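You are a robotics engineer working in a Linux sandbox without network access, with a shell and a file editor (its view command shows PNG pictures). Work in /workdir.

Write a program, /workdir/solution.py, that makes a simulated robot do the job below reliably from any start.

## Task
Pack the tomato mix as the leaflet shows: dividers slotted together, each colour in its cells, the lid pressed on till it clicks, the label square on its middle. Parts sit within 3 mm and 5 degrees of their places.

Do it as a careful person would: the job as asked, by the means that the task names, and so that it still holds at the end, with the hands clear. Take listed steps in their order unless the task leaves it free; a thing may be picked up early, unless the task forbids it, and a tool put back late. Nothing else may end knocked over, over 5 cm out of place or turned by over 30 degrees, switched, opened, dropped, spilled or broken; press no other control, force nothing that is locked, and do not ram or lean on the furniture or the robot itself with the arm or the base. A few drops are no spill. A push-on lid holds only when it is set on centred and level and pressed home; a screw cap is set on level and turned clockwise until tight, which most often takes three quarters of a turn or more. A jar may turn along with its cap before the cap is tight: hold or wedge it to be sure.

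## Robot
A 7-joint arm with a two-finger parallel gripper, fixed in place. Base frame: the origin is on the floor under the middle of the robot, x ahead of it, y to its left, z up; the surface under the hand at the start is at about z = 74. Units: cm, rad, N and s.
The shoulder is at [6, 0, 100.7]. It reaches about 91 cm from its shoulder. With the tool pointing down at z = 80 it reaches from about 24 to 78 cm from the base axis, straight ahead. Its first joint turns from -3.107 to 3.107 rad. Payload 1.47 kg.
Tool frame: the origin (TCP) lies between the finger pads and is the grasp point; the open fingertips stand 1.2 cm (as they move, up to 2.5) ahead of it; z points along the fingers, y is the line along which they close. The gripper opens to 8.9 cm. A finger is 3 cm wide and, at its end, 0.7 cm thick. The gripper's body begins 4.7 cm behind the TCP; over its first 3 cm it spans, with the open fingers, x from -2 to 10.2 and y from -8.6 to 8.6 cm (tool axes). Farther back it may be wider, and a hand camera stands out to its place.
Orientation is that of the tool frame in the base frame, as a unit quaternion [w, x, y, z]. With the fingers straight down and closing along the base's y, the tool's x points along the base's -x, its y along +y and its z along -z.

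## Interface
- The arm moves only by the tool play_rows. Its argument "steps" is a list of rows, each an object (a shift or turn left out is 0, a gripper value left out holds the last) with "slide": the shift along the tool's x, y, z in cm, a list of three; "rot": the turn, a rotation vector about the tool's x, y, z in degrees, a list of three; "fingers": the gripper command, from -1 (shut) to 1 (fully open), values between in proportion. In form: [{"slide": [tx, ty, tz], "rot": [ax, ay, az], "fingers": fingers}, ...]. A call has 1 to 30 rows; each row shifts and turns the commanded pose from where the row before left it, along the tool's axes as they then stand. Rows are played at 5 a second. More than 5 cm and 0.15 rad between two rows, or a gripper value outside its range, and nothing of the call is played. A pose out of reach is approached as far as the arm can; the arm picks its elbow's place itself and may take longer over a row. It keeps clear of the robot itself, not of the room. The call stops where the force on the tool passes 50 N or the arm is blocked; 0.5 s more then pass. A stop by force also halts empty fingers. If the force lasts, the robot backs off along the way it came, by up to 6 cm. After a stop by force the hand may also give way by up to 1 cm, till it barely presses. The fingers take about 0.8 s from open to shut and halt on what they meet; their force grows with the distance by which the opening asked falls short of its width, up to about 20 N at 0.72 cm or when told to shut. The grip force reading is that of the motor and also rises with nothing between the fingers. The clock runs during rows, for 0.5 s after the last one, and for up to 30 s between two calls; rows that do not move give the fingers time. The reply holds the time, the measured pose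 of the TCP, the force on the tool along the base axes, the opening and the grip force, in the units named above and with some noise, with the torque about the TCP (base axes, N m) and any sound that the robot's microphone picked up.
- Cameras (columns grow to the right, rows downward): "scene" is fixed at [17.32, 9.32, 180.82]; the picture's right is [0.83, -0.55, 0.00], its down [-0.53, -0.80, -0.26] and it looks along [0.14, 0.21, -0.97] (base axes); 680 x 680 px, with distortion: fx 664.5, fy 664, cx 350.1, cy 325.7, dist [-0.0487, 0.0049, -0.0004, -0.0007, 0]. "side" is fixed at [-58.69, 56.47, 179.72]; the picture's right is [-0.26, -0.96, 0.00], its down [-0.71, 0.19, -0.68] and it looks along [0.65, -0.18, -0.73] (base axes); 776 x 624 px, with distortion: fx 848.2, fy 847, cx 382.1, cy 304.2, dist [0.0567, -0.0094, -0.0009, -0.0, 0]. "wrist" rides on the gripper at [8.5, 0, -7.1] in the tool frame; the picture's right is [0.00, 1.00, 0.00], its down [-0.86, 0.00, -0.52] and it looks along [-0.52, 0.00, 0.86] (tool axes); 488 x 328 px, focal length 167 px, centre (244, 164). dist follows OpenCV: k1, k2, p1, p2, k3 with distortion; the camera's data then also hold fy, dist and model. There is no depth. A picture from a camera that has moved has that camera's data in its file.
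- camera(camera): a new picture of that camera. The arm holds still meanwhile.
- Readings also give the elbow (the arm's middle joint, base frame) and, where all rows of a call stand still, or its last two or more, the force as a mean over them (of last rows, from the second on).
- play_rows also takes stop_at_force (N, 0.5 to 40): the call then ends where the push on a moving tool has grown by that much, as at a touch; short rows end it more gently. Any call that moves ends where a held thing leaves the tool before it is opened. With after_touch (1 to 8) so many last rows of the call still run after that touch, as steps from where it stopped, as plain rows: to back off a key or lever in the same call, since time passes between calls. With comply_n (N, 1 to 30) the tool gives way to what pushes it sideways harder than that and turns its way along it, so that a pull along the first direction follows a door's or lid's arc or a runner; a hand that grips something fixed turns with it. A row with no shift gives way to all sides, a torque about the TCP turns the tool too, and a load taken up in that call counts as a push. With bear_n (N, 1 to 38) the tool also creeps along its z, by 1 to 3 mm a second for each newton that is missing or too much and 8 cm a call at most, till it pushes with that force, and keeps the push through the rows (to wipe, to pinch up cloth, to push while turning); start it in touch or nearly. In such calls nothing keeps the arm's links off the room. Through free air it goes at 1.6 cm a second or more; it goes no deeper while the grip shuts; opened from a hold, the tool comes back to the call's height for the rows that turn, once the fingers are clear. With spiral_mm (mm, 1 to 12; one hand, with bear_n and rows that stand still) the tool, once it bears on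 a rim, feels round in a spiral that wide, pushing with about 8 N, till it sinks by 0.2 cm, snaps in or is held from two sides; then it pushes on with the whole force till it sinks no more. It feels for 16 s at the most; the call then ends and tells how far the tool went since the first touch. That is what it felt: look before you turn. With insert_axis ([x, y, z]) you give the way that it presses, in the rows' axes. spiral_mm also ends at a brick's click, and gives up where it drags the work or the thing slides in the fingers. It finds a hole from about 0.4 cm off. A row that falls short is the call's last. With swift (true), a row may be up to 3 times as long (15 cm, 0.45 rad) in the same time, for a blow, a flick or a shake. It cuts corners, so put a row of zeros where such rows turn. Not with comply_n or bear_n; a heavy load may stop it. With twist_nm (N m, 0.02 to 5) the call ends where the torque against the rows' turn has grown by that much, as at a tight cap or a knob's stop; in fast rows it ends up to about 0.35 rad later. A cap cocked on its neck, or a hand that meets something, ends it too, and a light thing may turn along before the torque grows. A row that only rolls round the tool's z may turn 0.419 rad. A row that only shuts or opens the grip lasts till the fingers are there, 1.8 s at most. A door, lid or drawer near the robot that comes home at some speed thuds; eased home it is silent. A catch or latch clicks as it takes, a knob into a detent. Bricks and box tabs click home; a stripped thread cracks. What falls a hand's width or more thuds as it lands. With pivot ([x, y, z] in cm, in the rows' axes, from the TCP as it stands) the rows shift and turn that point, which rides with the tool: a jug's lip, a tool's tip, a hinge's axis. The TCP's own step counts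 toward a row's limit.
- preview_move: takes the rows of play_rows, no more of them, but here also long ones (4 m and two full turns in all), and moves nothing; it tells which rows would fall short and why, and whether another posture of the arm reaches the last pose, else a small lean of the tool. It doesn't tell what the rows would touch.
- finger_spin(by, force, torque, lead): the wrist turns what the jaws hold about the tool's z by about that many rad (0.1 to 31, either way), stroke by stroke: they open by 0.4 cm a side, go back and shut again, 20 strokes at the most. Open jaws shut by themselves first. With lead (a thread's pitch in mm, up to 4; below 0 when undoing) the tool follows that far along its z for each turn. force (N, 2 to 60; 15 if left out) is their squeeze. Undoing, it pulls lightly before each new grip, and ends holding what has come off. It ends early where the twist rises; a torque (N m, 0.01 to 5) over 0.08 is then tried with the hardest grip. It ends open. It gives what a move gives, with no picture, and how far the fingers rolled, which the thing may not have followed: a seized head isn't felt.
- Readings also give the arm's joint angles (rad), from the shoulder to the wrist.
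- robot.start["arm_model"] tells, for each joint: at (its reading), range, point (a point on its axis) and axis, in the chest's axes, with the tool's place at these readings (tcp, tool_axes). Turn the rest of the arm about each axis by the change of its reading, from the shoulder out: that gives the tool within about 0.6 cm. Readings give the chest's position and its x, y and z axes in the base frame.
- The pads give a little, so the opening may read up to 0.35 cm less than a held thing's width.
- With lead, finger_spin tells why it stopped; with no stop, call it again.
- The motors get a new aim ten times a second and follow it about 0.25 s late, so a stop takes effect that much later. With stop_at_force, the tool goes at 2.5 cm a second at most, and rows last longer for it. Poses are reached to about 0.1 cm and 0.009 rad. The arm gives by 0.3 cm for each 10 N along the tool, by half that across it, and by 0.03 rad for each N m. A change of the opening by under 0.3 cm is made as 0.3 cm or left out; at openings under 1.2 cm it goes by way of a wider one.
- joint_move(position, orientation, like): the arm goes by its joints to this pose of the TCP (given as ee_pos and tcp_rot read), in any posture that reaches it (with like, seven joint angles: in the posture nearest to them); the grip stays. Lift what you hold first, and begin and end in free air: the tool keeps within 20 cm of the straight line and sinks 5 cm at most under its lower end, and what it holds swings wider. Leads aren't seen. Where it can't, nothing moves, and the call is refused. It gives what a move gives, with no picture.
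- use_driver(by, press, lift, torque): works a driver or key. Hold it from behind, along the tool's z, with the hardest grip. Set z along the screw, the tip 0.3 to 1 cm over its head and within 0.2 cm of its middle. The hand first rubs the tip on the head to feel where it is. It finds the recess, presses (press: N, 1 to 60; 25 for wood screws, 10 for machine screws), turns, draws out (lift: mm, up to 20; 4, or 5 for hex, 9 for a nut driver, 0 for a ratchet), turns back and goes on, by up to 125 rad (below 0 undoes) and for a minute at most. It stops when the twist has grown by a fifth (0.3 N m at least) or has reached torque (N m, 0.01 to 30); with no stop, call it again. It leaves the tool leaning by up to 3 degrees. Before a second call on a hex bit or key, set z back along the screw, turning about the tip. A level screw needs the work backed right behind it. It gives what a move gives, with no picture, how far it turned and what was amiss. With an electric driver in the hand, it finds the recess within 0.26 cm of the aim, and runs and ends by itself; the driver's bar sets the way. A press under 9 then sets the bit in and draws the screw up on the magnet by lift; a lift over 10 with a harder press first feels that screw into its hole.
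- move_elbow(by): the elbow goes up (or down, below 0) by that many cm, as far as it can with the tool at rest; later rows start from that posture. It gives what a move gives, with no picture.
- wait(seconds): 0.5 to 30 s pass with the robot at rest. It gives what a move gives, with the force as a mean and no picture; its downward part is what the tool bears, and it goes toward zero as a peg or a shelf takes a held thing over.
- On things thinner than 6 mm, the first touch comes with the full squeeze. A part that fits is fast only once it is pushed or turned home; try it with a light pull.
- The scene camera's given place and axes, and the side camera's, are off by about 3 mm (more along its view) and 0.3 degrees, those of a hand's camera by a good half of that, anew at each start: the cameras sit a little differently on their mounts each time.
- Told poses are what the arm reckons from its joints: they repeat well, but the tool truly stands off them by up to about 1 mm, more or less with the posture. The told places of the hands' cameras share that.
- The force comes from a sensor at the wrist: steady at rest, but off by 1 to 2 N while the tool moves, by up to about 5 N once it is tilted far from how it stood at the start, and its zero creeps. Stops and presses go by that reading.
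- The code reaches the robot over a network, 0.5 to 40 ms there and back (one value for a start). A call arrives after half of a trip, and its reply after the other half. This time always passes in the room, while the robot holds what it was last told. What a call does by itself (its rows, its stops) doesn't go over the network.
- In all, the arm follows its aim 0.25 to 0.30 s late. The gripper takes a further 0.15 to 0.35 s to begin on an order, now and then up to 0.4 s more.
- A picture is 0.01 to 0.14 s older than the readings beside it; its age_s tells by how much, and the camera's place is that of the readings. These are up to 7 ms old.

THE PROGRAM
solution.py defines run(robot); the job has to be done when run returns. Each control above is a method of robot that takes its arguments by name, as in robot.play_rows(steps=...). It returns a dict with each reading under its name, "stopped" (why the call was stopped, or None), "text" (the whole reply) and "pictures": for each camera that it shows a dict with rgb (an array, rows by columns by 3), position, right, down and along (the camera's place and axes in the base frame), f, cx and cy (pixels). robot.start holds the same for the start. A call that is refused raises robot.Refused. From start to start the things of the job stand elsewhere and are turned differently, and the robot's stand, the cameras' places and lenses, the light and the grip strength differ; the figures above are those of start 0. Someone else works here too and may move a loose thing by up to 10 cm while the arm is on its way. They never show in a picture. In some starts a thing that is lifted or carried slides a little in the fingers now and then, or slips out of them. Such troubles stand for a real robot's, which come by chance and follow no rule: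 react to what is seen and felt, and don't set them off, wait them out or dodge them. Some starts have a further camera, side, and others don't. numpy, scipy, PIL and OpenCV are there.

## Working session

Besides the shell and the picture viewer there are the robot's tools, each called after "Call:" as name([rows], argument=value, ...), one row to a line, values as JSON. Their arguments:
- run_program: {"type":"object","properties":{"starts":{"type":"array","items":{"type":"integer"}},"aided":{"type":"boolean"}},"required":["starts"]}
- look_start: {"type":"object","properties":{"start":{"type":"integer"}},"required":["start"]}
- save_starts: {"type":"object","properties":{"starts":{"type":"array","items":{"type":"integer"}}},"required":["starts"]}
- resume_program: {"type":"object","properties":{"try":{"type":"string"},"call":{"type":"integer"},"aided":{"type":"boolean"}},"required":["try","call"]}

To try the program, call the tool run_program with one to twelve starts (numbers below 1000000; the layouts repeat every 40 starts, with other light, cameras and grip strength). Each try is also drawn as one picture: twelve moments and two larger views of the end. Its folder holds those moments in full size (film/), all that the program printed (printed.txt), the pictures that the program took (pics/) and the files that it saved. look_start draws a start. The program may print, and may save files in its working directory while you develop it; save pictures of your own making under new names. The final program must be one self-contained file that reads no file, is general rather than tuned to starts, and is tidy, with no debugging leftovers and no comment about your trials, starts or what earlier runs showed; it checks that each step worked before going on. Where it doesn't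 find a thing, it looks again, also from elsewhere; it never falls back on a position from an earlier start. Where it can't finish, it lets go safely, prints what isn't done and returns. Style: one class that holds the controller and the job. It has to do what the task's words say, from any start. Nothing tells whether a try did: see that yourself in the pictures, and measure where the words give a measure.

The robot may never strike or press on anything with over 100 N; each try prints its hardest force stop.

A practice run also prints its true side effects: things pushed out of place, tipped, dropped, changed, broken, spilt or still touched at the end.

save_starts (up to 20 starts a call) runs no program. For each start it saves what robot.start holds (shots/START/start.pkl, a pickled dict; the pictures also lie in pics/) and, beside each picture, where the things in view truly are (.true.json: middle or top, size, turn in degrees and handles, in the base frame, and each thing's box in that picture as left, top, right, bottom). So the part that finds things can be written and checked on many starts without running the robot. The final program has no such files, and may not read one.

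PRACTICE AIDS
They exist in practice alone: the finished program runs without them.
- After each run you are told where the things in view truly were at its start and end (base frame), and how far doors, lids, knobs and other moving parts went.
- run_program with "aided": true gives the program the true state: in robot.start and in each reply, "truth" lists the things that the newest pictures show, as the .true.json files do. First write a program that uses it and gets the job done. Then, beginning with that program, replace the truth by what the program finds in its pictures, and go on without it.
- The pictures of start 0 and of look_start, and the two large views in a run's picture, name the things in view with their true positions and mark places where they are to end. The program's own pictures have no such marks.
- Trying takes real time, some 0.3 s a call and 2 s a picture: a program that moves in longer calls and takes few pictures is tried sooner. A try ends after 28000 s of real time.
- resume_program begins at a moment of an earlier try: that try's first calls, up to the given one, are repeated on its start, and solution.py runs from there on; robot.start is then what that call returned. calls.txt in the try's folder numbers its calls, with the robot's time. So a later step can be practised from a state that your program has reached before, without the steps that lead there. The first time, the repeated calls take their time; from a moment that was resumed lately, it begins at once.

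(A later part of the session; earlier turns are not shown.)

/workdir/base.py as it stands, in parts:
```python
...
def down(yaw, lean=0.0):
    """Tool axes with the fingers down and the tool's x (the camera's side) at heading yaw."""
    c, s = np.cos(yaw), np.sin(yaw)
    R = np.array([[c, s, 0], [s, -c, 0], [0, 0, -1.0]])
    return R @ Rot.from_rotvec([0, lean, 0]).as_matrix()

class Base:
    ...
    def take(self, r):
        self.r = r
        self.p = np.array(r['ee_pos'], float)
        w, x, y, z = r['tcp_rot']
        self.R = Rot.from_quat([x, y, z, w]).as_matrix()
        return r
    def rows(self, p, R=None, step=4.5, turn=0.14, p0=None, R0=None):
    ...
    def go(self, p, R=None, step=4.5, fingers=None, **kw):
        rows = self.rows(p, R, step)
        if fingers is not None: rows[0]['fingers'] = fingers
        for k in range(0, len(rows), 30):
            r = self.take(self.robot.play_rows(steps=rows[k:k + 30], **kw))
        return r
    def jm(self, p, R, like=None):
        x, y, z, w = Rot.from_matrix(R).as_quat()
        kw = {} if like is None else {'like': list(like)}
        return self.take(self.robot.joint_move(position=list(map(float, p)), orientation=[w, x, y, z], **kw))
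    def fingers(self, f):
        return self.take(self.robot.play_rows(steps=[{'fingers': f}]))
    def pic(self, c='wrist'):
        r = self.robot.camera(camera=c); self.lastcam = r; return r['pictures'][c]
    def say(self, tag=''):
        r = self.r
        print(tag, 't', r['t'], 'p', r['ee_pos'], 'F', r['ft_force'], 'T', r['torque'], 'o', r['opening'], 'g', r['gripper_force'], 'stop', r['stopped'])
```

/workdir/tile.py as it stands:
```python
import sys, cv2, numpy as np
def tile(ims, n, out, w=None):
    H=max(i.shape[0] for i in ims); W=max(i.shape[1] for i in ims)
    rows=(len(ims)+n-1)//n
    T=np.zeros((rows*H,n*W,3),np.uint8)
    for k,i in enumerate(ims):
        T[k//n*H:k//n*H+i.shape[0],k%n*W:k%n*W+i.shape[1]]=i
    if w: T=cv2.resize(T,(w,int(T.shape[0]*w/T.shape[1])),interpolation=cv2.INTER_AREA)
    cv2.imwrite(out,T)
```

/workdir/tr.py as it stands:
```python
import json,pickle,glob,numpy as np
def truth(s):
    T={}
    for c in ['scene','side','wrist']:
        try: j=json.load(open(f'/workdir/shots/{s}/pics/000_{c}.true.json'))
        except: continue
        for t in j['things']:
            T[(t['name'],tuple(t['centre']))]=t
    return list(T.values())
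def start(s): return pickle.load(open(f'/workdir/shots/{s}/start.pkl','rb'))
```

View /workdir/v/a.png

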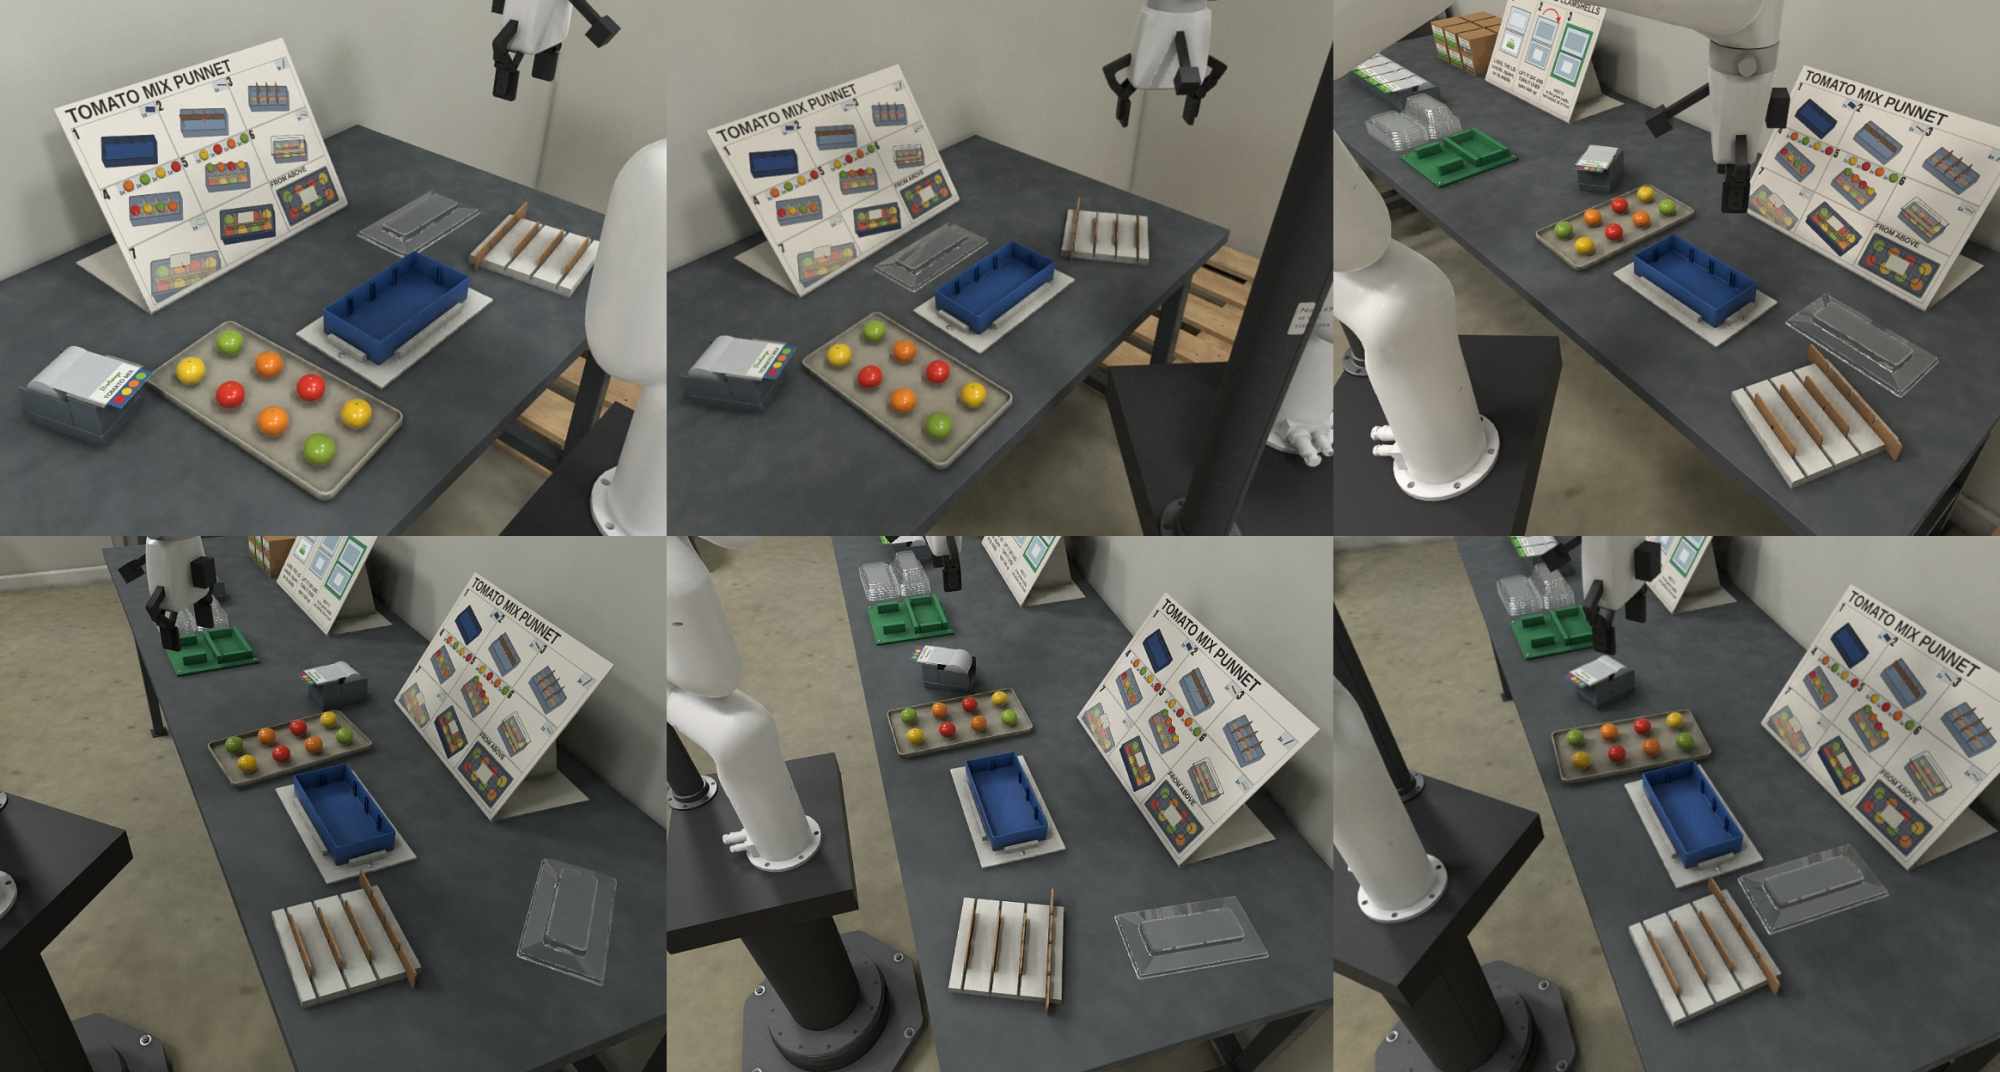

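```bash
cd /workdir; python3 -c "
from tr import *
from scipy.spatial.transform import Rotation as Rot
import cv2
ims=[]
for s in range(0,40,4):
    d=start(s); w,x,y,z=d['tcp_rot']; R=Rot.from_quat([x,y,z,w]).as_matrix(); p=d['pictures']['wrist']
    print(s,(R.T@(p['position']-np.array(d['ee_pos']))).round(2),(R.T@p['right']).round(4),(R.T@p['along']).round(4),p['f'],p['cx'],p['cy'],d['opening'])
    ims.append(cv2.resize(p['rgb'][180:300,60:428,::-1],None,fx=2,fy=2,interpolation=cv2.INTER_CUBIC))
from tile import *
tile(ims,2,'v/a.png')
for s in range(40):
    T=truth(s)
    o=f'{s:2d}'
    for n in ['cell punnet','long divider','domed lid','tomato label']:
        for t in T:
            if t['name']==n:
                c=np.array(t['centre'][:2])-[6,0]; az=np.degrees(np.arctan2(c[1],c[0]))
                o+=f'  {n.split()[1][:3]} r{np.hypot(*c):.1f} az{az:4.0f} rel{(t[\"yaw\"]-az+180)%180-180:5.0f}'
    o+='  tom max r %.1f'%max(np.hypot(t['centre'][0]-6,t['centre'][1]) for t in T if 'cock' in t['name'])
    print(o)
"
```

```text
0 [ 8.56  0.03 -7.14] [ 2.2e-03  1.0e+00 -9.0e-04] [-0.5181  0.0019  0.8553] 167.3 244.0 164.0 8.89
4 [ 8.5   0.04 -7.13] [-4.e-04  1.e+00  5.e-04] [-5.179e-01 -6.000e-04  8.555e-01] 167.3 244.0 164.0 8.88
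8 [ 8.48 -0.04 -7.17] [-7.0e-04  1.0e+00 -1.2e-03] [-5.184e-01  7.000e-04  8.551e-01] 167.3 244.0 164.0 8.88
12 [ 8.55 -0.06 -7.17] [-6.e-04  1.e+00 -7.e-04] [-5.172e-01  4.000e-04  8.559e-01] 167.3 244.0 164.0 8.89
16 [ 8.49  0.06 -7.15] [0.0027 1.     0.0016] [-0.5175 -0.      0.8557] 167.3 244.0 164.0 8.88
20 [ 8.54 -0.03 -7.08] [ 8.e-04  1.e+00 -1.e-04] [-5.171e-01  5.000e-04  8.559e-01] 167.3 244.0 164.0 8.87
24 [ 8.6   0.02 -7.14] [-0.0023  1.     -0.0017] [-5.164e-01  2.000e-04  8.564e-01] 167.3 244.0 164.0 8.88
28 [ 8.57 -0.02 -7.12] [ 0.e+00  1.e+00 -5.e-04] [-5.178e-01  5.000e-04  8.555e-01] 167.3 244.0 164.0 8.89
32 [ 8.46 -0.04 -7.17] [-5.e-04  1.e+00 -2.e-04] [-5.17e-01 -1.00e-04  8.56e-01] 167.3 244.0 164.0 8.88
36 [ 8.52 -0.04 -7.19] [-3.e-04  1.e+00 -9.e-04] [-5.169e-01  6.000e-04  8.560e-01] 167.3 244.0 164.0 8.88
 0  pun r46.3 az  47 rel  -92  div r51.4 az  12 rel  -68  lid r70.7 az  26 rel  -65  lab r62.8 az  91 rel -155  tom max r 60.0
 1  pun r56.4 az  42 rel  -87  div r62.3 az  11 rel  -64  lid r75.5 az  17 rel  -55  lab r76.1 az  75 rel -128  tom max r 69.9
 2  div r55.2 az -25 rel  -96  lid r65.0 az  -8 rel  -92  lab r64.6 az  53 rel -142  tom max r 70.5
 3  pun r40.2 az -11 rel  -79  div r52.0 az -41 rel  -41  lid r61.0 az -30 rel  -60  lab r57.3 az  31 rel -101  tom max r 53.9
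 4  pun r47.7 az  59 rel -104  div r45.7 az  27 rel  -70  lid r69.9 az  26 rel   -7  lab r78.1 az  89 rel -155  tom max r 66.4
 5  div r47.5 az  21 rel  -85  lid r64.5 az  28 rel  -63  lab r62.0 az  96 rel -152  tom max r 70.6
 6  pun r46.7 az  53 rel  -98  div r50.5 az  24 rel  -38  lid r63.7 az  50 rel  -93  lab r69.5 az  84 rel  -98  tom max r 63.1
 7  pun r50.1 az   9 rel  -99  div r57.6 az -26 rel  -70  lid r76.5 az -13 rel  -76  lab r66.2 az  52 rel -170  tom max r 67.4
 8  div r70.8 az  10 rel  -74  lid r86.9 az  16 rel -162  lab r75.9 az  67 rel -102  tom max r 69.0
 9  pun r52.5 az  58 rel -103  div r54.4 az  24 rel  -53  lid r63.9 az  30 rel  -75  lab r72.1 az  90 rel -113  tom max r 73.7
10  pun r46.3 az  47 rel  -92  div r53.3 az  10 rel  -62  lid r66.4 az  21 rel  -95  lab r70.5 az  79 rel  -97  tom max r 60.7
11  pun r47.7 az  59 rel -104  div r48.0 az  18 rel  -76  lid r68.1 az  26 rel  -10  lab r66.0 az  97 rel -114  tom max r 68.8
12  pun r46.3 az  47 rel  -92  div r53.2 az  10 rel  -75  lid r61.2 az  21 rel  -68  lab r66.1 az  81 rel  -92  tom max r 66.1
13  pun r39.6 az   4 rel  -94  div r44.6 az -33 rel  -76  lid r55.8 az -12 rel  -97  lab r61.7 az  43 rel -105  tom max r 60.3
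14  pun r61.3 az  42 rel  -87  div r65.1 az  17 rel  -52  lid r85.0 az  23 rel  -43  lab r75.3 az  72 rel  -95  tom max r 72.5
15  pun r51.7 az  52 rel  -97  div r54.3 az  18 rel  -65  lid r63.7 az  28 rel  -80  lab r75.1 az  82 rel -122  tom max r 69.5
16  pun r39.6 az  -4 rel  -86  div r49.0 az -34 rel  -55  lid r68.9 az -33 rel  -95  lab r53.9 az  51 rel -157  tom max r 55.5
17  div r63.9 az  13 rel  -44  lid r78.0 az  19 rel  -56  lab r59.6 az  86 rel -124  tom max r 67.5
18  pun r56.4 az  42 rel  -87  div r59.2 az  18 rel  -66  lid r85.4 az  22 rel -114  lab r74.0 az  73 rel -112  tom max r 70.0
19  div r48.8 az -35 rel  -60  lid r55.5 az -26 rel  -62  lab r56.1 az  45 rel -104  tom max r 54.0
20  pun r51.7 az  52 rel  -97  div r52.3 az  23 rel  -79  lid r81.2 az  26 rel -167  lab r71.0 az  90 rel -143  tom max r 71.3
21  div r49.8 az -41 rel  -71  lid r69.3 az -31 rel -154  lab r53.4 az  52 rel -170  tom max r 54.4
22  pun r51.7 az  52 rel  -97  div r50.5 az  24 rel  -70  lid r68.1 az  43 rel  -98  lab r77.3 az  79 rel -125  tom max r 67.8
23  pun r51.3 az  41 rel  -86  div r64.8 az  13 rel  -73  lid r70.8 az  28 rel  -74  lab r58.6 az  80 rel -110  tom max r 68.4
24  pun r46.4 az  41 rel  -86  div r51.4 az  13 rel  -55  lid r62.7 az  24 rel -160  lab r52.8 az  88 rel -111  tom max r 58.0
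25  div r61.3 az  25 rel  -83  lid r72.3 az  27 rel  -76  lab r70.3 az  84 rel -107  tom max r 75.4
26  div r72.9 az  17 rel  -82  lid r71.8 az  39 rel  -86  lab r63.3 az  89 rel -162  tom max r 74.4
27  pun r52.6 az  58 rel -103  div r52.1 az  24 rel  -66  lid r74.3 az  30 rel -127  lab r75.1 az  89 rel -121  tom max r 74.8
28  div r53.2 az   9 rel  -51  lid r78.9 az  15 rel -134  lab r62.7 az  88 rel -158  tom max r 59.9
29  pun r39.6 az  -4 rel  -86  div r50.3 az -41 rel  -59  lid r61.6 az -32 rel  -60  lab r58.1 az  40 rel -134  tom max r 55.2
30  pun r39.6 az   4 rel  -94  div r47.6 az -35 rel  -84  lid r62.6 az -20 rel  -39  lab r65.3 az  42 rel -139  tom max r 55.7
31  pun r61.3 az -47 rel  -88  div r63.6 az -71 rel  -61  lid r84.6 az -72 rel -170  lab r82.7 az -14 rel -149  tom max r 72.7
32  pun r51.3 az  41 rel  -86  div r60.0 az  10 rel  -78  lid r66.7 az  22 rel  -66  lab r67.6 az  82 rel -136  tom max r 76.5
33  div r49.9 az -36 rel  -58  lid r65.7 az -25 rel -141  lab r58.6 az  51 rel -159  tom max r 61.4
34  pun r56.8 az  37 rel  -82  div r64.8 az  13 rel  -60  lid r85.2 az  16 rel  -28  lab r59.0 az  80 rel -121  tom max r 67.1
35  pun r51.3 az  41 rel  -86  div r61.7 az  10 rel  -76  lid r73.0 az  23 rel  -48  lab r65.3 az  83 rel -162  tom max r 65.7
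36  pun r46.3 az  47 rel  -92  div r51.0 az  10 rel  -58  lid r66.0 az  19 rel  -52  lab r57.2 az  93 rel -115  tom max r 61.3
37  pun r40.2 az -11 rel  -79  div r49.7 az -43 rel  -63  lid r63.8 az -35 rel  -61  lab r58.7 az  32 rel  -88  tom max r 58.1
38  pun r52.6 az  58 rel -103  div r57.2 az  23 rel  -95  lid r70.5 az  30 rel  -79  lab r77.8 az  85 rel -128  tom max r 77.1
39  pun r46.4 az  41 rel  -86  div r55.0 az  12 rel  -45  lid r71.4 az  14 rel  -35  lab r56.5 az  89 rel -157  tom max r 60.7
```

View /workdir/v/a.png

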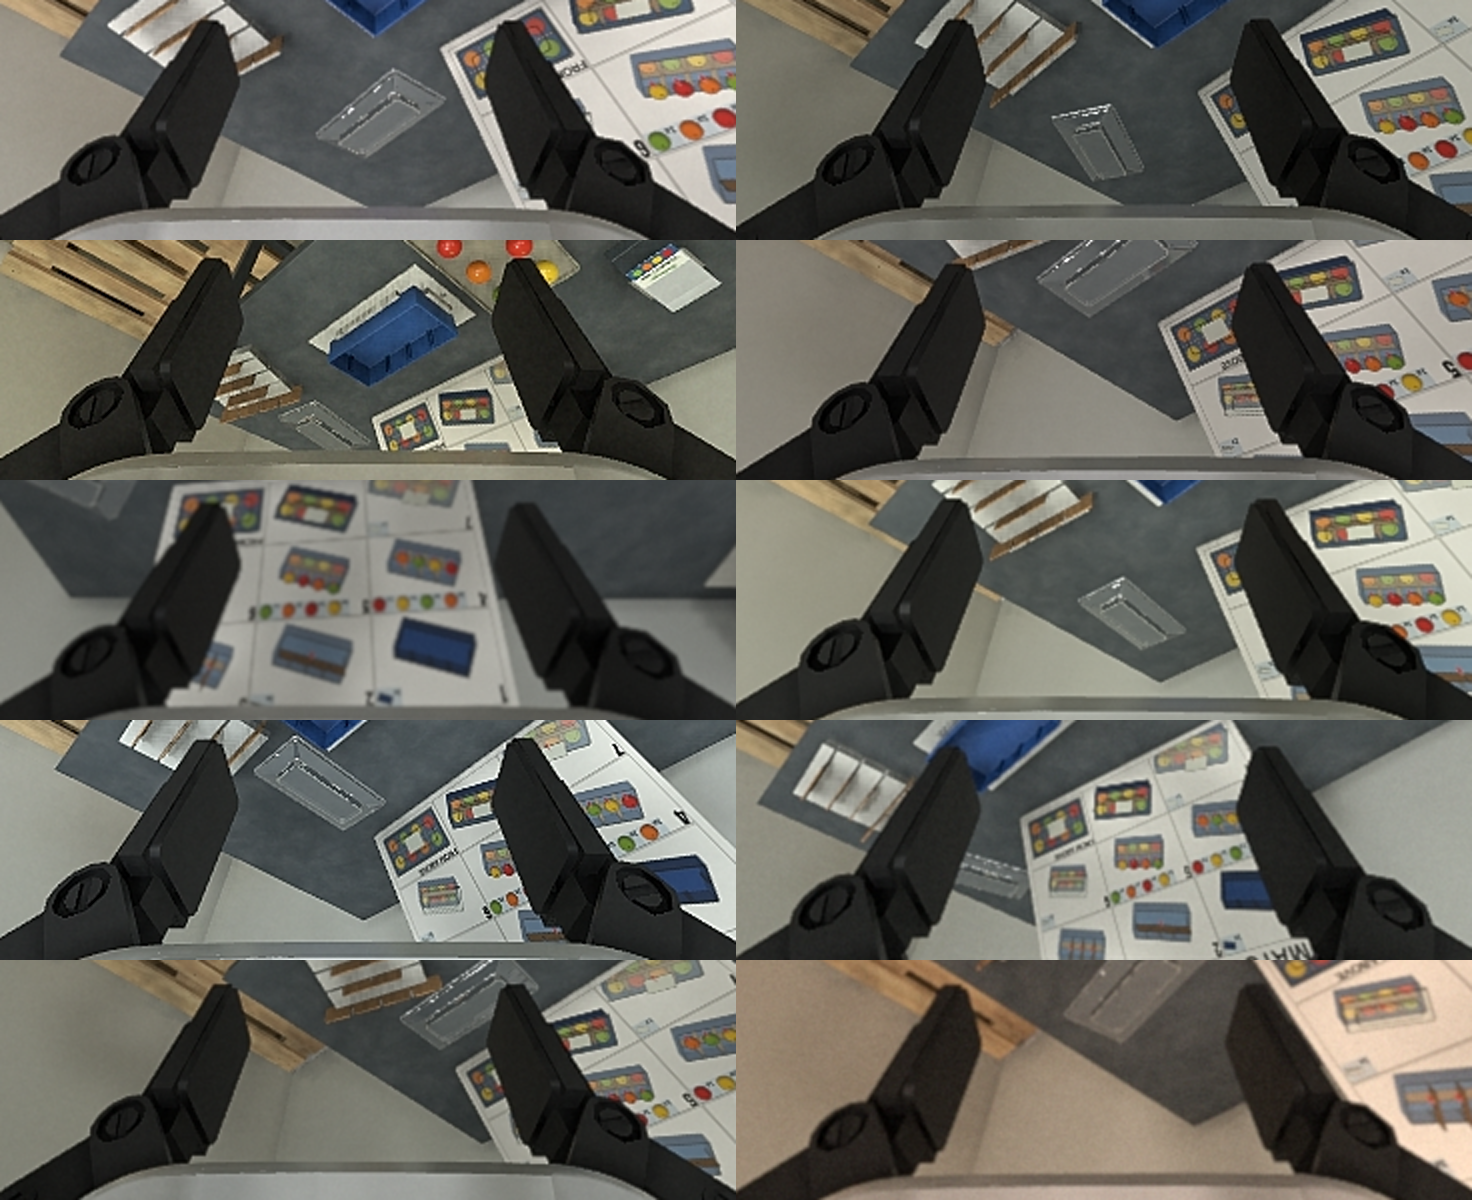

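```bash
cd /workdir; cat >> base.py <<'E'

class Kin:
    def __init__(self, start):
        m = start['arm_model']
        self.at = np.array(m['at']); self.lim = np.array(m['range'])
        o = np.array(start['chest position'])
        self.pt = np.array(m['point']) + o; self.ax = np.array(m['axis'])
        self.ax /= np.linalg.norm(self.ax, axis=1)[:, None]
        self.tcp = np.array(m['tcp']) + o
        self.tool = Rot.from_matrix(np.array(m['tool_axes']).T).as_matrix()
    def fk(self, q):
        R, t = np.eye(3), np.zeros(3); P, A = [], []
        for p, a, d in zip(self.pt, self.ax, q - self.at):
            P.append(R @ p + t); A.append(R @ a)
            S = cv2.Rodrigues(a * d)[0]
            t = t + R @ (p - S @ p); R = R @ S
        return R @ self.tcp + t, R @ self.tool, np.array(P), np.array(A)
    def ik(self, p, R, q0, n=120):
        q = np.array(q0, float); q0 = q.copy()
        for k in range(n):
            pk, Rk, P, A = self.fk(q)
            e = np.r_[(p - pk) / 30, cv2.Rodrigues(R @ Rk.T)[0].ravel()]
            J = np.vstack([np.cross(A, pk - P).T / 30, A.T])
            Ji = J.T @ np.linalg.inv(J @ J.T + 1e-3 * np.eye(6))
            z = np.zeros(7); z[2] = q0[2] - q[2]
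            dq = Ji @ e + (np.eye(7) - Ji @ J) @ z * (0.5 if k < n - 20 else 0)
            q = np.clip(q + dq * min(1, 0.3 / (np.abs(dq).max() + 1e-9)), self.lim[:, 0] + .05, self.lim[:, 1] - .05)
            if np.abs(dq).max() < 1e-4: break
        return q, np.linalg.norm(e) * 30
    def posture(self, p, R):
        az = np.arctan2(p[1], p[0] - 6); h = np.arctan2(R[1, 0], R[0, 0])
        return self.ik(np.asarray(p, float), R, [az, 0.3, 0, 1.5, 0, 1.2, (az - h + np.pi) % (2 * np.pi) - np.pi])
def things(r):
    T = {}
    for t in r['truth']: T.setdefault(t['name'], []).append(t)
    return T
def hd(deg): return np.array([np.cos(np.radians(deg)), np.sin(np.radians(deg)), 0.0])
E
cat > explore.py <<'E'
def run(robot):
    b = Base(robot); K = Kin(robot.start)
    def goj(p, R):
        q, e = K.posture(p, R); r = b.jm(p, R, q); print('jm', np.round(p,2), q.round(2), round(e,2), '->', r['joint angles'], b.p, r['t'])
    def err(p, R, tag=''):
        print(tag, 'err', (b.p - p).round(2), np.degrees(Rot.from_matrix(b.R @ R.T).as_rotvec()).round(2), b.r['joint angles'], b.r['t'])
    R = down(np.radians(20)); p = np.array([52., 30, 90])
    goj(p, R); err(p, R)
    for i in range(3):
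        b.take(robot.play_rows(steps=[{}])); err(p, R, 'zero')
    for i in range(2):
        b.take(robot.wait(seconds=0.5)); err(p, R, 'wait')
    for i in range(3):
        b.go(p, R); err(p, R, 'corr')
        c = b.pic(); print((b.R.T @ (c['position'] - b.p)).round(2), (b.R.T @ c['right']).round(4))
    for d in ([10,-5,0],[-10,5,-5],[0,0,5]):
        p = p + d; b.go(p, R); err(p, R, 'move')
        b.take(robot.play_rows(steps=[{}])); err(p, R, 'zero')
        b.go(p, R); err(p, R, 'corr')
        b.take(robot.play_rows(steps=[{}])); err(p, R, 'zero')
        c = b.pic(); print((b.R.T @ (c['position'] - b.p)).round(2), (b.R.T @ c['right']).round(4))
    for f in (1, 0.5, 0.2, 0, -0.2, -0.4, -0.7, -0.9, -1):
        b.go([53, 30, 78], R); b.fingers(f)
        b.go([53, 30, 74], R, step=0.2, stop_at_force=3); b.say(f'f {f}')
    print(b.r['text'])
    b.go([53, 30, 85], R); b.pic()
E
cat base.py explore.py > solution.py
```

```text
(no output)
```

Call:
run_program(starts=[0], aided=true)

```text
start 0: the program ran to its end; ended at 61 s after 56 calls; force stops 0; side effects: none; picture: runs/005_start0/film.png
truly, at the start (base frame, cm): long divider middle [56.3, 10.7, 76.1], turned -56.0 degrees; short divider middle [46.3, 4.0, 76.1], turned -56.0 degrees; short divider middle [49.7, 6.3, 76.1], turned -56.0 degrees; short divider middle [53.0, 8.5, 76.1], turned -56.0 degrees; cocktail tomato middle [20.3, 42.6, 76.0], turned -126.0 degrees; cocktail tomato middle [22.9, 57.6, 76.0], turned -79.0 degrees; cocktail tomato middle [10.8, 41.2, 76.0], turned -32.0 degrees; cocktail tomato middle [24.3, 48.1, 76.0], turned 15.0 degrees; cocktail tomato middle [28.4, 53.6, 76.0], turned 62.0 degrees; cocktail tomato middle [14.8, 46.6,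 76.0], turned 109.0 degrees; cocktail tomato middle [18.9, 52.1, 76.0], turned 156.0 degrees; cocktail tomato middle [16.3, 37.1, 76.0], turned -157.0 degrees; tomato label middle [5.4, 62.8, 81.0], turned -64.0 degrees; domed lid middle [69.4, 31.2, 75.0], turned 141.0 degrees; cell punnet middle [37.5, 33.9, 76.6], turned -45.0 degrees; pulp tray middle [19.6, 47.4, 74.7], turned -36.0 degrees
truly, at the end (base frame, cm): long divider middle [56.3, 10.7, 76.1], turned -56.0 degrees; short divider middle [46.3, 4.0, 76.1], turned -56.0 degrees; short divider middle [49.7, 6.3, 76.1], turned -56.0 degrees; short divider middle [53.0, 8.5, 76.1], turned -56.0 degrees; cocktail tomato middle [20.3, 42.6, 76.0], turned -126.0 degrees; cocktail tomato middle [22.9, 57.6, 76.0], turned -79.0 degrees; cocktail tomato middle [10.8, 41.2, 76.0], turned -32.0 degrees; cocktail tomato middle [24.3, 48.1, 76.0], turned 15.0 degrees; cocktail tomato middle [28.4, 53.6, 76.0], turned 62.0 degrees; cocktail tomato middle [14.8, 46.6, 76.0], turned 109.0 degrees; cocktail tomato middle [18.9, 52.1, 76.0], turned 156.0 degrees; cocktail tomato middle [16.3, 37.1, 76.0], turned -157.0 degrees; tomato label middle [5.4, 62.8, 81.0], turned -64.0 degrees; domed lid middle [69.4, 31.2, 75.0], turned 141.0 degrees; cell punnet middle [37.5, 33.9, 76.6], turned -45.0 degrees; divider rack middle [51.3, 7.4, 74.7], turned -56.0 degrees
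F [0.1, 0.8, -0.2] T [-0.09, 0.03, 0.0] o 6.68 g 0.4 stop stopped in row 12: the force on the tool changed by as much as was asked; the commanded pose now lies on the row's line, as far along as the tool got
f 0.2 t 35.6 p [53.05, 29.97, 76.28] F [-0.5, -0.1, 0.5] T [-0.02, -0.03, -0.01] o 5.28 g 0.1 stop stopped in row 11: the force on the tool changed by as much as was asked; the commanded pose now lies on the row's line, as far along as the tool got
f 0 t 40.0 p [52.95, 29.99, 76.37] F [-0.4, 0.3, -0.4] T [-0.06, -0.04, 0.01] o 4.47 g 0.1 stop stopped in row 10: the force on the tool changed by as much as was asked; the commanded pose now lies on the row's line, as far along as the tool got
f -0.2 t 44.4 p [53.04, 30.01, 76.48] F [-0.2, 0.0, 0.3] T [0.01, -0.02, 0.02] o 3.59 g 0.1 stop stopped in row 10: the force on the tool changed by as much as was asked; the commanded pose now lies on the row's line, as far along as the tool got
f -0.4 t 48.2 p [52.98, 30.0, 77.15] F [-0.2, -0.5, 0.1] T [0.03, 0.0, 0.01] o 2.68 g 0.0 stop stopped in row 7: the force on the tool changed by as much as was asked; the commanded pose now lies on the row's line, as far along as the tool got
f -0.7 t 51.8 p [52.97, 30.0, 77.14] F [-0.1, 0.2, 0.4] T [-0.07, 0.03, 0.01] o 1.27 g 0.1 stop stopped in row 6: the force on the tool changed by as much as was asked; the commanded pose now lies on the row's line, as far along as the tool got
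f -0.9 t 55.5 p [53.03, 30.01, 77.09] F [-0.2, -0.2, 0.6] T [-0.02, 0.03, 0.02] o 0.36 g 0.0 stop stopped in row 7: the force on the tool changed by as much as was asked; the commanded pose now lies on the row's line, as far along as the tool got
f -1 t 60.2 p [52.99, 30.01, 76.47] F [-0.4, 0.3, 0.0] T [-0.07, -0.03, 0.01] o 0.0 g 16.9 stop stopped in row 11: the force on the tool changed by as much as was asked; the commanded pose now lies on the row's line, as far along as the tool got
t: 60.2
ee_pos: [52.99, 30.01, 76.47]
tcp_rot: [-0.001, 0.985, 0.174, -0.001]
ft_force: [-0.4, 0.3, 0.0]
torque: [-0.07, -0.03, 0.01]
opening: 0.0
gripper_force: 16.9
joint angles: [0.553, 0.572, 0.016, 1.873, -0.01, 0.698, 0.227]
elbow: [23.19, 10.7, 122.5]
joints allow a turn about the tool's z of: [3.491, -3.84]
chest position: [0.02, -0.0, 100.72]
chest axes: [[1.0, 0.0, 0.0], [0.0, 1.0, 0.0], [0.0, 0.0, 1.0]]
stopped in row 11: the force on the tool changed by as much as was asked; the commanded pose now lies on the row's line, as far along as the tool got
```

```bash
cd /workdir; head -32 $(ls -d runs/* | tail -1)/printed.txt
```

```text
jm [52. 30. 90.] [ 0.58  0.33  0.    1.82 -0.    1.    0.23] 0.0 -> [0.59, 0.325, -0.016, 1.822, 0.009, 0.991, 0.222] [52.02 30.02 89.98] 3.5
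 err [ 0.02  0.02 -0.02] [ 0.25 -0.07  0.04] [0.59, 0.325, -0.016, 1.822, 0.009, 0.991, 0.222] 3.5
zero err [ 0.02 -0.02  0.03] [ 0.25 -0.07  0.04] [0.59, 0.323, -0.016, 1.822, 0.009, 0.993, 0.22] 4.3
zero err [ 0.02 -0.02  0.03] [ 0.25 -0.07  0.04] [0.59, 0.323, -0.016, 1.822, 0.009, 0.993, 0.22] 5.0
zero err [ 0.02 -0.02  0.03] [ 0.25 -0.07  0.04] [0.59, 0.323, -0.016, 1.822, 0.009, 0.993, 0.22] 5.8
wait err [ 0.02 -0.02  0.03] [ 0.25 -0.07  0.04] [0.59, 0.323, -0.016, 1.822, 0.009, 0.993, 0.22] 6.8
wait err [ 0.02 -0.02  0.03] [ 0.25 -0.07  0.04] [0.59, 0.323, -0.016, 1.822, 0.009, 0.993, 0.22] 7.8
corr err [ 0.02 -0.02  0.02] [-0.15  0.21  0.15] [0.592, 0.33, -0.016, 1.813, 0.005, 1.005, 0.223] 8.6
[ 8.48 -0.05 -7.13] [ 1.4e-03  1.0e+00 -7.0e-04]
corr err [-0.1   0.07 -0.1 ] [ 0.11  0.02 -0.3 ] [0.593, 0.325, -0.016, 1.824, 0.009, 0.993, 0.229] 9.4
[ 8.5  -0.06 -7.15] [0.0019 0.9999 0.001 ]
corr err [0.01 0.02 0.02] [-0.43 -0.19  0.15] [0.595, 0.326, -0.017, 1.817, -0.003, 1.0, 0.23] 10.2
[ 8.47 -0.02 -7.15] [ 1.3e-03  1.0e+00 -4.0e-04]
move err [-0.03 -0.03 -0.03] [0.11 0.02 0.15] [0.456, 0.543, -0.047, 1.494, 0.03, 1.107, 0.051] 11.4
zero err [ 0.04 -0.07  0.03] [ 0.02 -0.11  0.15] [0.456, 0.543, -0.049, 1.492, 0.028, 1.105, 0.051] 12.1
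corr err [0.04 0.03 0.04] [ 0.02 -0.11  0.15] [0.457, 0.543, -0.049, 1.492, 0.028, 1.105, 0.052] 12.9
zero err [0.03 0.02 0.  ] [ 0.02 -0.11  0.15] [0.457, 0.543, -0.049, 1.492, 0.028, 1.105, 0.052] 13.6
[ 8.5  -0.04 -7.14] [4.000e-04 9.999e-01 1.200e-03]
move err [-0.04  0.07  0.11] [ 0.32  0.17 -0.3 ] [0.581, 0.393, -0.005, 1.873, 0.012, 0.876, 0.225] 14.8
zero err [-0.05  0.09  0.06] [ 0.39  0.42 -0.19] [0.579, 0.394, -0.003, 1.871, 0.014, 0.878, 0.222] 15.6
corr err [ 0.03  0.01 -0.04] [ 0.    0.   -0.19] [0.585, 0.396, -0.007, 1.874, 0.003, 0.871, 0.229] 16.4
zero err [ 0.03  0.01 -0.04] [ 0.    0.   -0.19] [0.585, 0.396, -0.007, 1.874, 0.005, 0.871, 0.229] 17.2
[ 8.5  -0.04 -7.11] [1.7e-03 1.0e+00 9.0e-04]
move err [-0.02 -0.04 -0.05] [ 0.02 -0.11 -0.19] [0.581, 0.325, -0.003, 1.824, 0.002, 0.993, 0.23] 18.2
zero err [-0.03 -0.01  0.08] [ 0.13 -0.09 -0.19] [0.581, 0.323, -0.003, 1.822, 0.002, 0.997, 0.23] 18.9
corr err [-0.02  0.   -0.05] [-0.29  0.3   0.28] [0.581, 0.33, -0.003, 1.812, -0.002, 1.005, 0.225] 19.7
zero err [-0.01  0.   -0.05] [-0.27  0.19  0.28] [0.581, 0.332, -0.003, 1.812, -0.002, 1.005, 0.225] 20.4
[ 8.49 -0.05 -7.13] [ 2.100e-03  9.999e-01 -9.000e-04]
f 1 t 26.1 p [53.07, 30.01, 75.28] F [-0.2, -0.2, 0.1] T [-0.01, 0.02, 0.02] o 8.89 g 0.1 stop stopped in row 17: the force on the tool changed by as much as was asked; the commanded pose now lies on the row's line, as far along as the tool got
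f 0.5 t 31.0 p [53.04, 30.02, 75.97] F [0.1, 0.8, -0.2] T [-0.09, 0.03, 0.0] o 6.68 g 0.4 stop stopped in row 12: the force on the tool changed by as much as was asked; the commanded pose now lies on the row's line, as far along as the tool got
f 0.2 t 35.6 p [53.05, 29.97, 76.28] F [-0.5, -0.1, 0.5] T [-0.02, -0.03, -0.01] o 5.28 g 0.1 stop stopped in row 11: the force on the tool changed by as much as was asked; the commanded pose now lies on the row's line, as far along as the tool got
f 0 t 40.0 p [52.95, 29.99, 76.37] F [-0.4, 0.3, -0.4] T [-0.06, -0.04, 0.01] o 4.47 g 0.1 stop stopped in row 10: the force on the tool changed by as much as was asked; the commanded pose now lies on the row's line, as far along as the tool got
```

```bash
cd /workdir; cat > explore.py <<'E'
def run(robot):
    b = Base(robot); K = Kin(robot.start)
    def goj(p, R):
        q, e = K.posture(p, R); r = b.jm(p, R, q)
    def err(p, R, tag=''):
        print(tag, (b.p - p).round(2), np.degrees(Rot.from_matrix(b.R @ R.T).as_rotvec()).round(2), b.r['joint angles'], b.r['ft_force'])
    R = down(np.radians(20)); p = np.array([52., 30, 90])
    goj(p, R); err(p, R)
    rng = np.random.default_rng(0)
    for i in range(14):
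        p2 = np.array([52., 30, 90]) + rng.normal(0, 3, 3); R2 = down(np.radians(20 + rng.normal(0, 10)))
        b.take(robot.play_rows(steps=b.rows(p2, R2, p0=p, R0=R))); p, R = p2, R2
        err(p, R, 'ol')
    for i in range(10):
        p2 = p + [0.03, 0, 0]
        b.take(robot.play_rows(steps=b.rows(p2, R, p0=p, R0=R))); p = p2; err(p, R, 'x')
    for i in range(8):
        R2 = Rot.from_rotvec([0, 0, 0.002]).as_matrix() @ R
        b.take(robot.play_rows(steps=b.rows(p, R2, p0=p, R0=R))); R = R2; err(p, R, 'rz')
    for i in range(8):
        p2 = p + [0, 0, -0.5]
        b.take(robot.play_rows(steps=b.rows(p2, R, p0=p, R0=R, step=0.1))); p = p2; err(p, R, 'z')
    for th in (1, 1.5, 2, 2.5, 3, 3):
        for st in (0.1, 0.4):
            b.go([52, 30, 90], R); b.go([52, 30, 87.1], R, step=st, stop_at_force=th); print(th, st, b.p, b.r['stopped'] is not None, b.r['t'])
    print('\n'*1+' '*2000)
E
cat base.py explore.py > solution.py
```

```text
(no output)
```

Call:
run_program(starts=[0], aided=true)

```text
start 0: the program ran to its end; ended at 103 s after 65 calls; force stops 0; side effects: none; picture: runs/006_start0/film.png
truly, at the start (base frame, cm): long divider middle [56.3, 10.7, 76.1], turned -56.0 degrees; short divider middle [46.3, 4.0, 76.1], turned -56.0 degrees; short divider middle [49.7, 6.3, 76.1], turned -56.0 degrees; short divider middle [53.0, 8.5, 76.1], turned -56.0 degrees; cocktail tomato middle [20.3, 42.6, 76.0], turned -126.0 degrees; cocktail tomato middle [22.9, 57.6, 76.0], turned -79.0 degrees; cocktail tomato middle [10.8, 41.2, 76.0], turned -32.0 degrees; cocktail tomato middle [24.3, 48.1, 76.0], turned 15.0 degrees; cocktail tomato middle [28.4, 53.6, 76.0], turned 62.0 degrees; cocktail tomato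 middle [14.8, 46.6, 76.0], turned 109.0 degrees; cocktail tomato middle [18.9, 52.1, 76.0], turned 156.0 degrees; cocktail tomato middle [16.3, 37.1, 76.0], turned -157.0 degrees; tomato label middle [5.4, 62.8, 81.0], turned -64.0 degrees; domed lid middle [69.4, 31.2, 75.0], turned 141.0 degrees; cell punnet middle [37.5, 33.9, 76.6], turned -45.0 degrees; pulp tray middle [19.6, 47.4, 74.7], turned -36.0 degrees
truly, at the end (base frame, cm): long divider middle [56.3, 10.7, 76.1], turned -56.0 degrees; short divider middle [46.3, 4.0, 76.1], turned -56.0 degrees; short divider middle [49.7, 6.3, 76.1], turned -56.0 degrees; short divider middle [53.0, 8.5, 76.1], turned -56.0 degrees; cocktail tomato middle [20.3, 42.6, 76.0], turned -126.0 degrees; cocktail tomato middle [22.9, 57.6, 76.0], turned -79.0 degrees; cocktail tomato middle [10.8, 41.2, 76.0], turned -32.0 degrees; cocktail tomato middle [24.3, 48.1, 76.0], turned 15.0 degrees; cocktail tomato middle [28.4, 53.6, 76.0], turned 62.0 degrees; cocktail tomato middle [14.8, 46.6, 76.0], turned 109.0 degrees; cocktail tomato middle [18.9, 52.1, 76.0], turned 156.0 degrees; cocktail tomato middle [16.3, 37.1, 76.0], turned -157.0 degrees; tomato label middle [5.4, 62.8, 81.0], turned -64.0 degrees; domed lid middle [69.4, 31.2, 75.0], turned 141.0 degrees; cell punnet middle [37.5, 33.9, 76.6], turned -45.0 degrees; divider rack middle [51.3, 7.4, 74.7], turned -56.0 degrees
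1.831, -0.03, 0.829, 0.188] [-0.4, 0.1, -0.1]
1 0.1 [52.   30.06 87.26] True 50.4
1 0.4 [52.05 30.   89.81] True 52.2
1.5 0.1 [51.95 30.01 87.12] False 59.3
1.5 0.4 [52.03 30.04 87.17] False 62.2
2 0.1 [52.01 29.94 87.01] False 69.6
2 0.4 [52.02 30.03 87.15] False 72.5
2.5 0.1 [51.98 30.   87.01] False 80.0
2.5 0.4 [52.01 29.97 87.09] False 82.9
3 0.1 [52.02 30.06 87.08] False 90.0
3 0.4 [51.98 29.95 87.03] False 93.0
3 0.1 [52.02 30.03 87.12] False 100.1
3 0.4 [52.1  30.04 87.1 ] False 103.0
```

```bash
cd /workdir; head -53 $(ls -d runs/* | tail -1)/printed.txt
```

```text
 [ 0.05 -0.01  0.01] [-0.04  0.23  0.04] [0.578, 0.328, 0.0, 1.813, 0.002, 1.002, 0.225] [-0.5, 0.0, -0.5]
ol [-0.03  0.02  0.02] [-0.02  0.11 -0.07] [0.567, 0.307, 0.0, 1.787, 0.0, 1.049, 0.201] [-0.3, -0.6, -0.4]
ol [-0.03 -0.    0.01] [ 0.    0.   -0.04] [0.581, 0.262, 0.033, 1.792, -0.009, 1.089, 0.103] [-0.4, 0.1, -0.7]
ol [ 0.04 -0.    0.1 ] [-0.02  0.11 -0.02] [0.543, 0.234, -0.005, 2.004, 0.002, 0.904, 0.18] [-0.2, -0.3, -0.4]
ol [ 0.01 -0.    0.01] [-0.03  0.23  0.07] [0.62, 0.195, 0.024, 2.119, -0.005, 0.831, 0.426] [0.1, 0.2, -0.4]
ol [-0.05 -0.01  0.04] [0.11 0.03 0.18] [0.546, 0.25, 0.035, 1.887, -0.007, 1.004, 0.051] [-0.6, -0.1, -0.3]
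ol [0.09 0.01 0.06] [-0.34 -0.07  0.03] [0.609, 0.417, 0.038, 1.744, -0.026, 0.981, 0.248] [-0.5, 0.1, -0.1]
ol [0.02 0.06 0.05] [-0.01  0.11 -0.11] [0.569, 0.433, -0.014, 1.728, 0.007, 0.983, 0.365] [-0.2, 0.5, -0.5]
ol [ 0.07 -0.04  0.03] [-0.13  0.1  -0.08] [0.585, 0.344, 0.019, 1.887, -0.009, 0.915, 0.297] [-0.2, 0.1, -0.7]
ol [-0.   -0.06 -0.02] [0.   0.   0.21] [0.572, 0.333, 0.038, 1.791, -0.014, 1.018, 0.201] [-0.3, 0.1, -0.9]
ol [-0.03  0.03 -0.05] [ 0.18 -0.18 -0.13] [0.538, 0.239, 0.059, 1.874, -0.016, 1.026, -0.003] [-0.7, 0.4, -0.5]
ol [ 0.01 -0.02 -0.05] [-0.08 -0.14 -0.05] [0.613, 0.274, 0.084, 1.775, -0.028, 1.093, 0.22] [0.0, 0.3, -0.6]
ol [-0.    0.08 -0.02] [ 0.04 -0.11  0.28] [0.499, 0.288, 0.065, 1.744, -0.021, 1.11, -0.126] [-0.3, 0.3, -0.2]
ol [ 0.01  0.02 -0.07] [-0.14  0.33  0.11] [0.586, 0.55, -0.003, 1.45, 0.002, 1.147, 0.443] [-0.4, 0.1, -0.5]
ol [ 0.04 -0.06  0.01] [ 0.22  0.05 -0.05] [0.56, 0.41, 0.051, 1.815, -0.023, 0.916, 0.204] [0.3, 0.1, 0.0]
x [ 0.01 -0.08 -0.  ] [ 0.22  0.05 -0.16] [0.56, 0.41, 0.051, 1.815, -0.023, 0.916, 0.204] [-0.2, -0.1, -0.1]
x [ 0.05  0.04 -0.02] [ 0.22  0.05 -0.05] [0.562, 0.414, 0.051, 1.81, -0.023, 0.918, 0.204] [-0.1, 0.0, -0.1]
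x [ 0.02  0.03 -0.02] [ 0.22  0.05 -0.16] [0.562, 0.414, 0.051, 1.81, -0.023, 0.918, 0.204] [-0.1, -0.1, 0.0]
x [-0.01  0.03 -0.02] [ 0.22  0.05 -0.16] [0.562, 0.414, 0.051, 1.81, -0.023, 0.918, 0.204] [-0.1, 0.0, 0.0]
x [ 0.03 -0.04 -0.02] [ 0.22  0.05 -0.16] [0.56, 0.415, 0.051, 1.808, -0.023, 0.918, 0.202] [0.1, 0.0, -0.2]
x [-0.01 -0.04 -0.02] [ 0.22  0.05 -0.16] [0.56, 0.415, 0.051, 1.808, -0.023, 0.918, 0.202] [0.0, 0.1, -0.2]
x [ 0.04  0.04 -0.  ] [ 0.22  0.05 -0.05] [0.56, 0.417, 0.051, 1.805, -0.023, 0.92, 0.204] [-0.1, 0.1, -0.3]
x [ 0.    0.03 -0.02] [ 0.22  0.05 -0.16] [0.56, 0.417, 0.051, 1.805, -0.023, 0.92, 0.204] [-0.1, 0.2, -0.3]
x [ 0.06 -0.04 -0.02] [ 0.22  0.05 -0.16] [0.559, 0.419, 0.051, 1.803, -0.023, 0.92, 0.202] [-0.2, 0.3, -0.6]
x [ 0.01 -0.03 -0.03] [ 0.22  0.05 -0.16] [0.559, 0.419, 0.051, 1.803, -0.023, 0.92, 0.202] [-0.3, 0.2, -0.6]
rz [ 0.02 -0.03 -0.02] [ 0.22  0.05 -0.28] [0.559, 0.419, 0.051, 1.803, -0.023, 0.92, 0.202] [-0.2, 0.3, -0.5]
rz [ 0.01 -0.03 -0.02] [0.22 0.05 0.17] [0.559, 0.419, 0.051, 1.803, -0.023, 0.92, 0.194] [-0.1, 0.4, -0.5]
rz [ 0.02 -0.03 -0.02] [0.22 0.05 0.05] [0.559, 0.419, 0.051, 1.803, -0.023, 0.92, 0.194] [-0.2, 0.3, -0.4]
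rz [ 0.02 -0.03 -0.03] [ 0.22  0.05 -0.06] [0.559, 0.419, 0.051, 1.803, -0.023, 0.92, 0.194] [-0.2, 0.3, -0.4]
rz [ 0.02 -0.03 -0.03] [ 0.22  0.05 -0.17] [0.559, 0.419, 0.051, 1.803, -0.023, 0.92, 0.194] [-0.1, 0.3, -0.4]
rz [ 0.01 -0.03 -0.03] [ 0.22  0.05 -0.29] [0.559, 0.419, 0.051, 1.803, -0.023, 0.92, 0.194] [-0.1, 0.3, -0.3]
rz [ 0.02 -0.03 -0.02] [0.22 0.05 0.2 ] [0.557, 0.419, 0.052, 1.803, -0.024, 0.92, 0.185] [-0.1, 0.0, -0.2]
rz [ 0.01 -0.03 -0.03] [ 0.22  0.05 -0.05] [0.557, 0.419, 0.052, 1.803, -0.024, 0.92, 0.185] [-0.2, 0.0, -0.2]
z [ 0.06  0.   -0.02] [ 0.22  0.05 -0.05] [0.557, 0.428, 0.052, 1.805, -0.024, 0.909, 0.187] [-0.2, 0.2, -0.5]
z [0.05 0.01 0.01] [ 0.22  0.05 -0.05] [0.557, 0.435, 0.052, 1.81, -0.024, 0.897, 0.187] [-0.3, 0.4, 0.0]
z [ 0.03 -0.01 -0.06] [ 0.11  0.02 -0.05] [0.557, 0.442, 0.052, 1.815, -0.026, 0.885, 0.187] [-0.2, 0.1, -0.4]
z [ 0.08  0.03 -0.01] [ 0.22  0.05 -0.05] [0.557, 0.45, 0.052, 1.817, -0.026, 0.874, 0.187] [-0.1, 0.3, -0.3]
z [ 0.04  0.02 -0.02] [ 0.22  0.05 -0.05] [0.557, 0.457, 0.052, 1.822, -0.026, 0.864, 0.187] [0.0, 0.4, -0.5]
z [ 0.04  0.   -0.05] [ 0.22  0.05 -0.05] [0.557, 0.466, 0.052, 1.826, -0.028, 0.85, 0.188] [-0.1, 0.0, -0.4]
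z [ 0.09  0.02 -0.03] [ 0.22  0.05 -0.05] [0.557, 0.475, 0.052, 1.827, -0.028, 0.84, 0.188] [-0.5, -0.2, -0.3]
z [ 0.06 -0.01 -0.  ] [ 0.22  0.05 -0.05] [0.557, 0.482, 0.052, 1.831, -0.03, 0.829, 0.188] [-0.4, 0.1, -0.1]
1 0.1 [52.   30.06 87.26] True 50.4
1 0.4 [52.05 30.   89.81] True 52.2
1.5 0.1 [51.95 30.01 87.12] False 59.3
1.5 0.4 [52.03 30.04 87.17] False 62.2
2 0.1 [52.01 29.94 87.01] False 69.6
2 0.4 [52.02 30.03 87.15] False 72.5
2.5 0.1 [51.98 30.   87.01] False 80.0
2.5 0.4 [52.01 29.97 87.09] False 82.9
3 0.1 [52.02 30.06 87.08] False 90.0
3 0.4 [51.98 29.95 87.03] False 93.0
3 0.1 [52.02 30.03 87.12] False 100.1
3 0.4 [52.1  30.04 87.1 ] False 103.0
```

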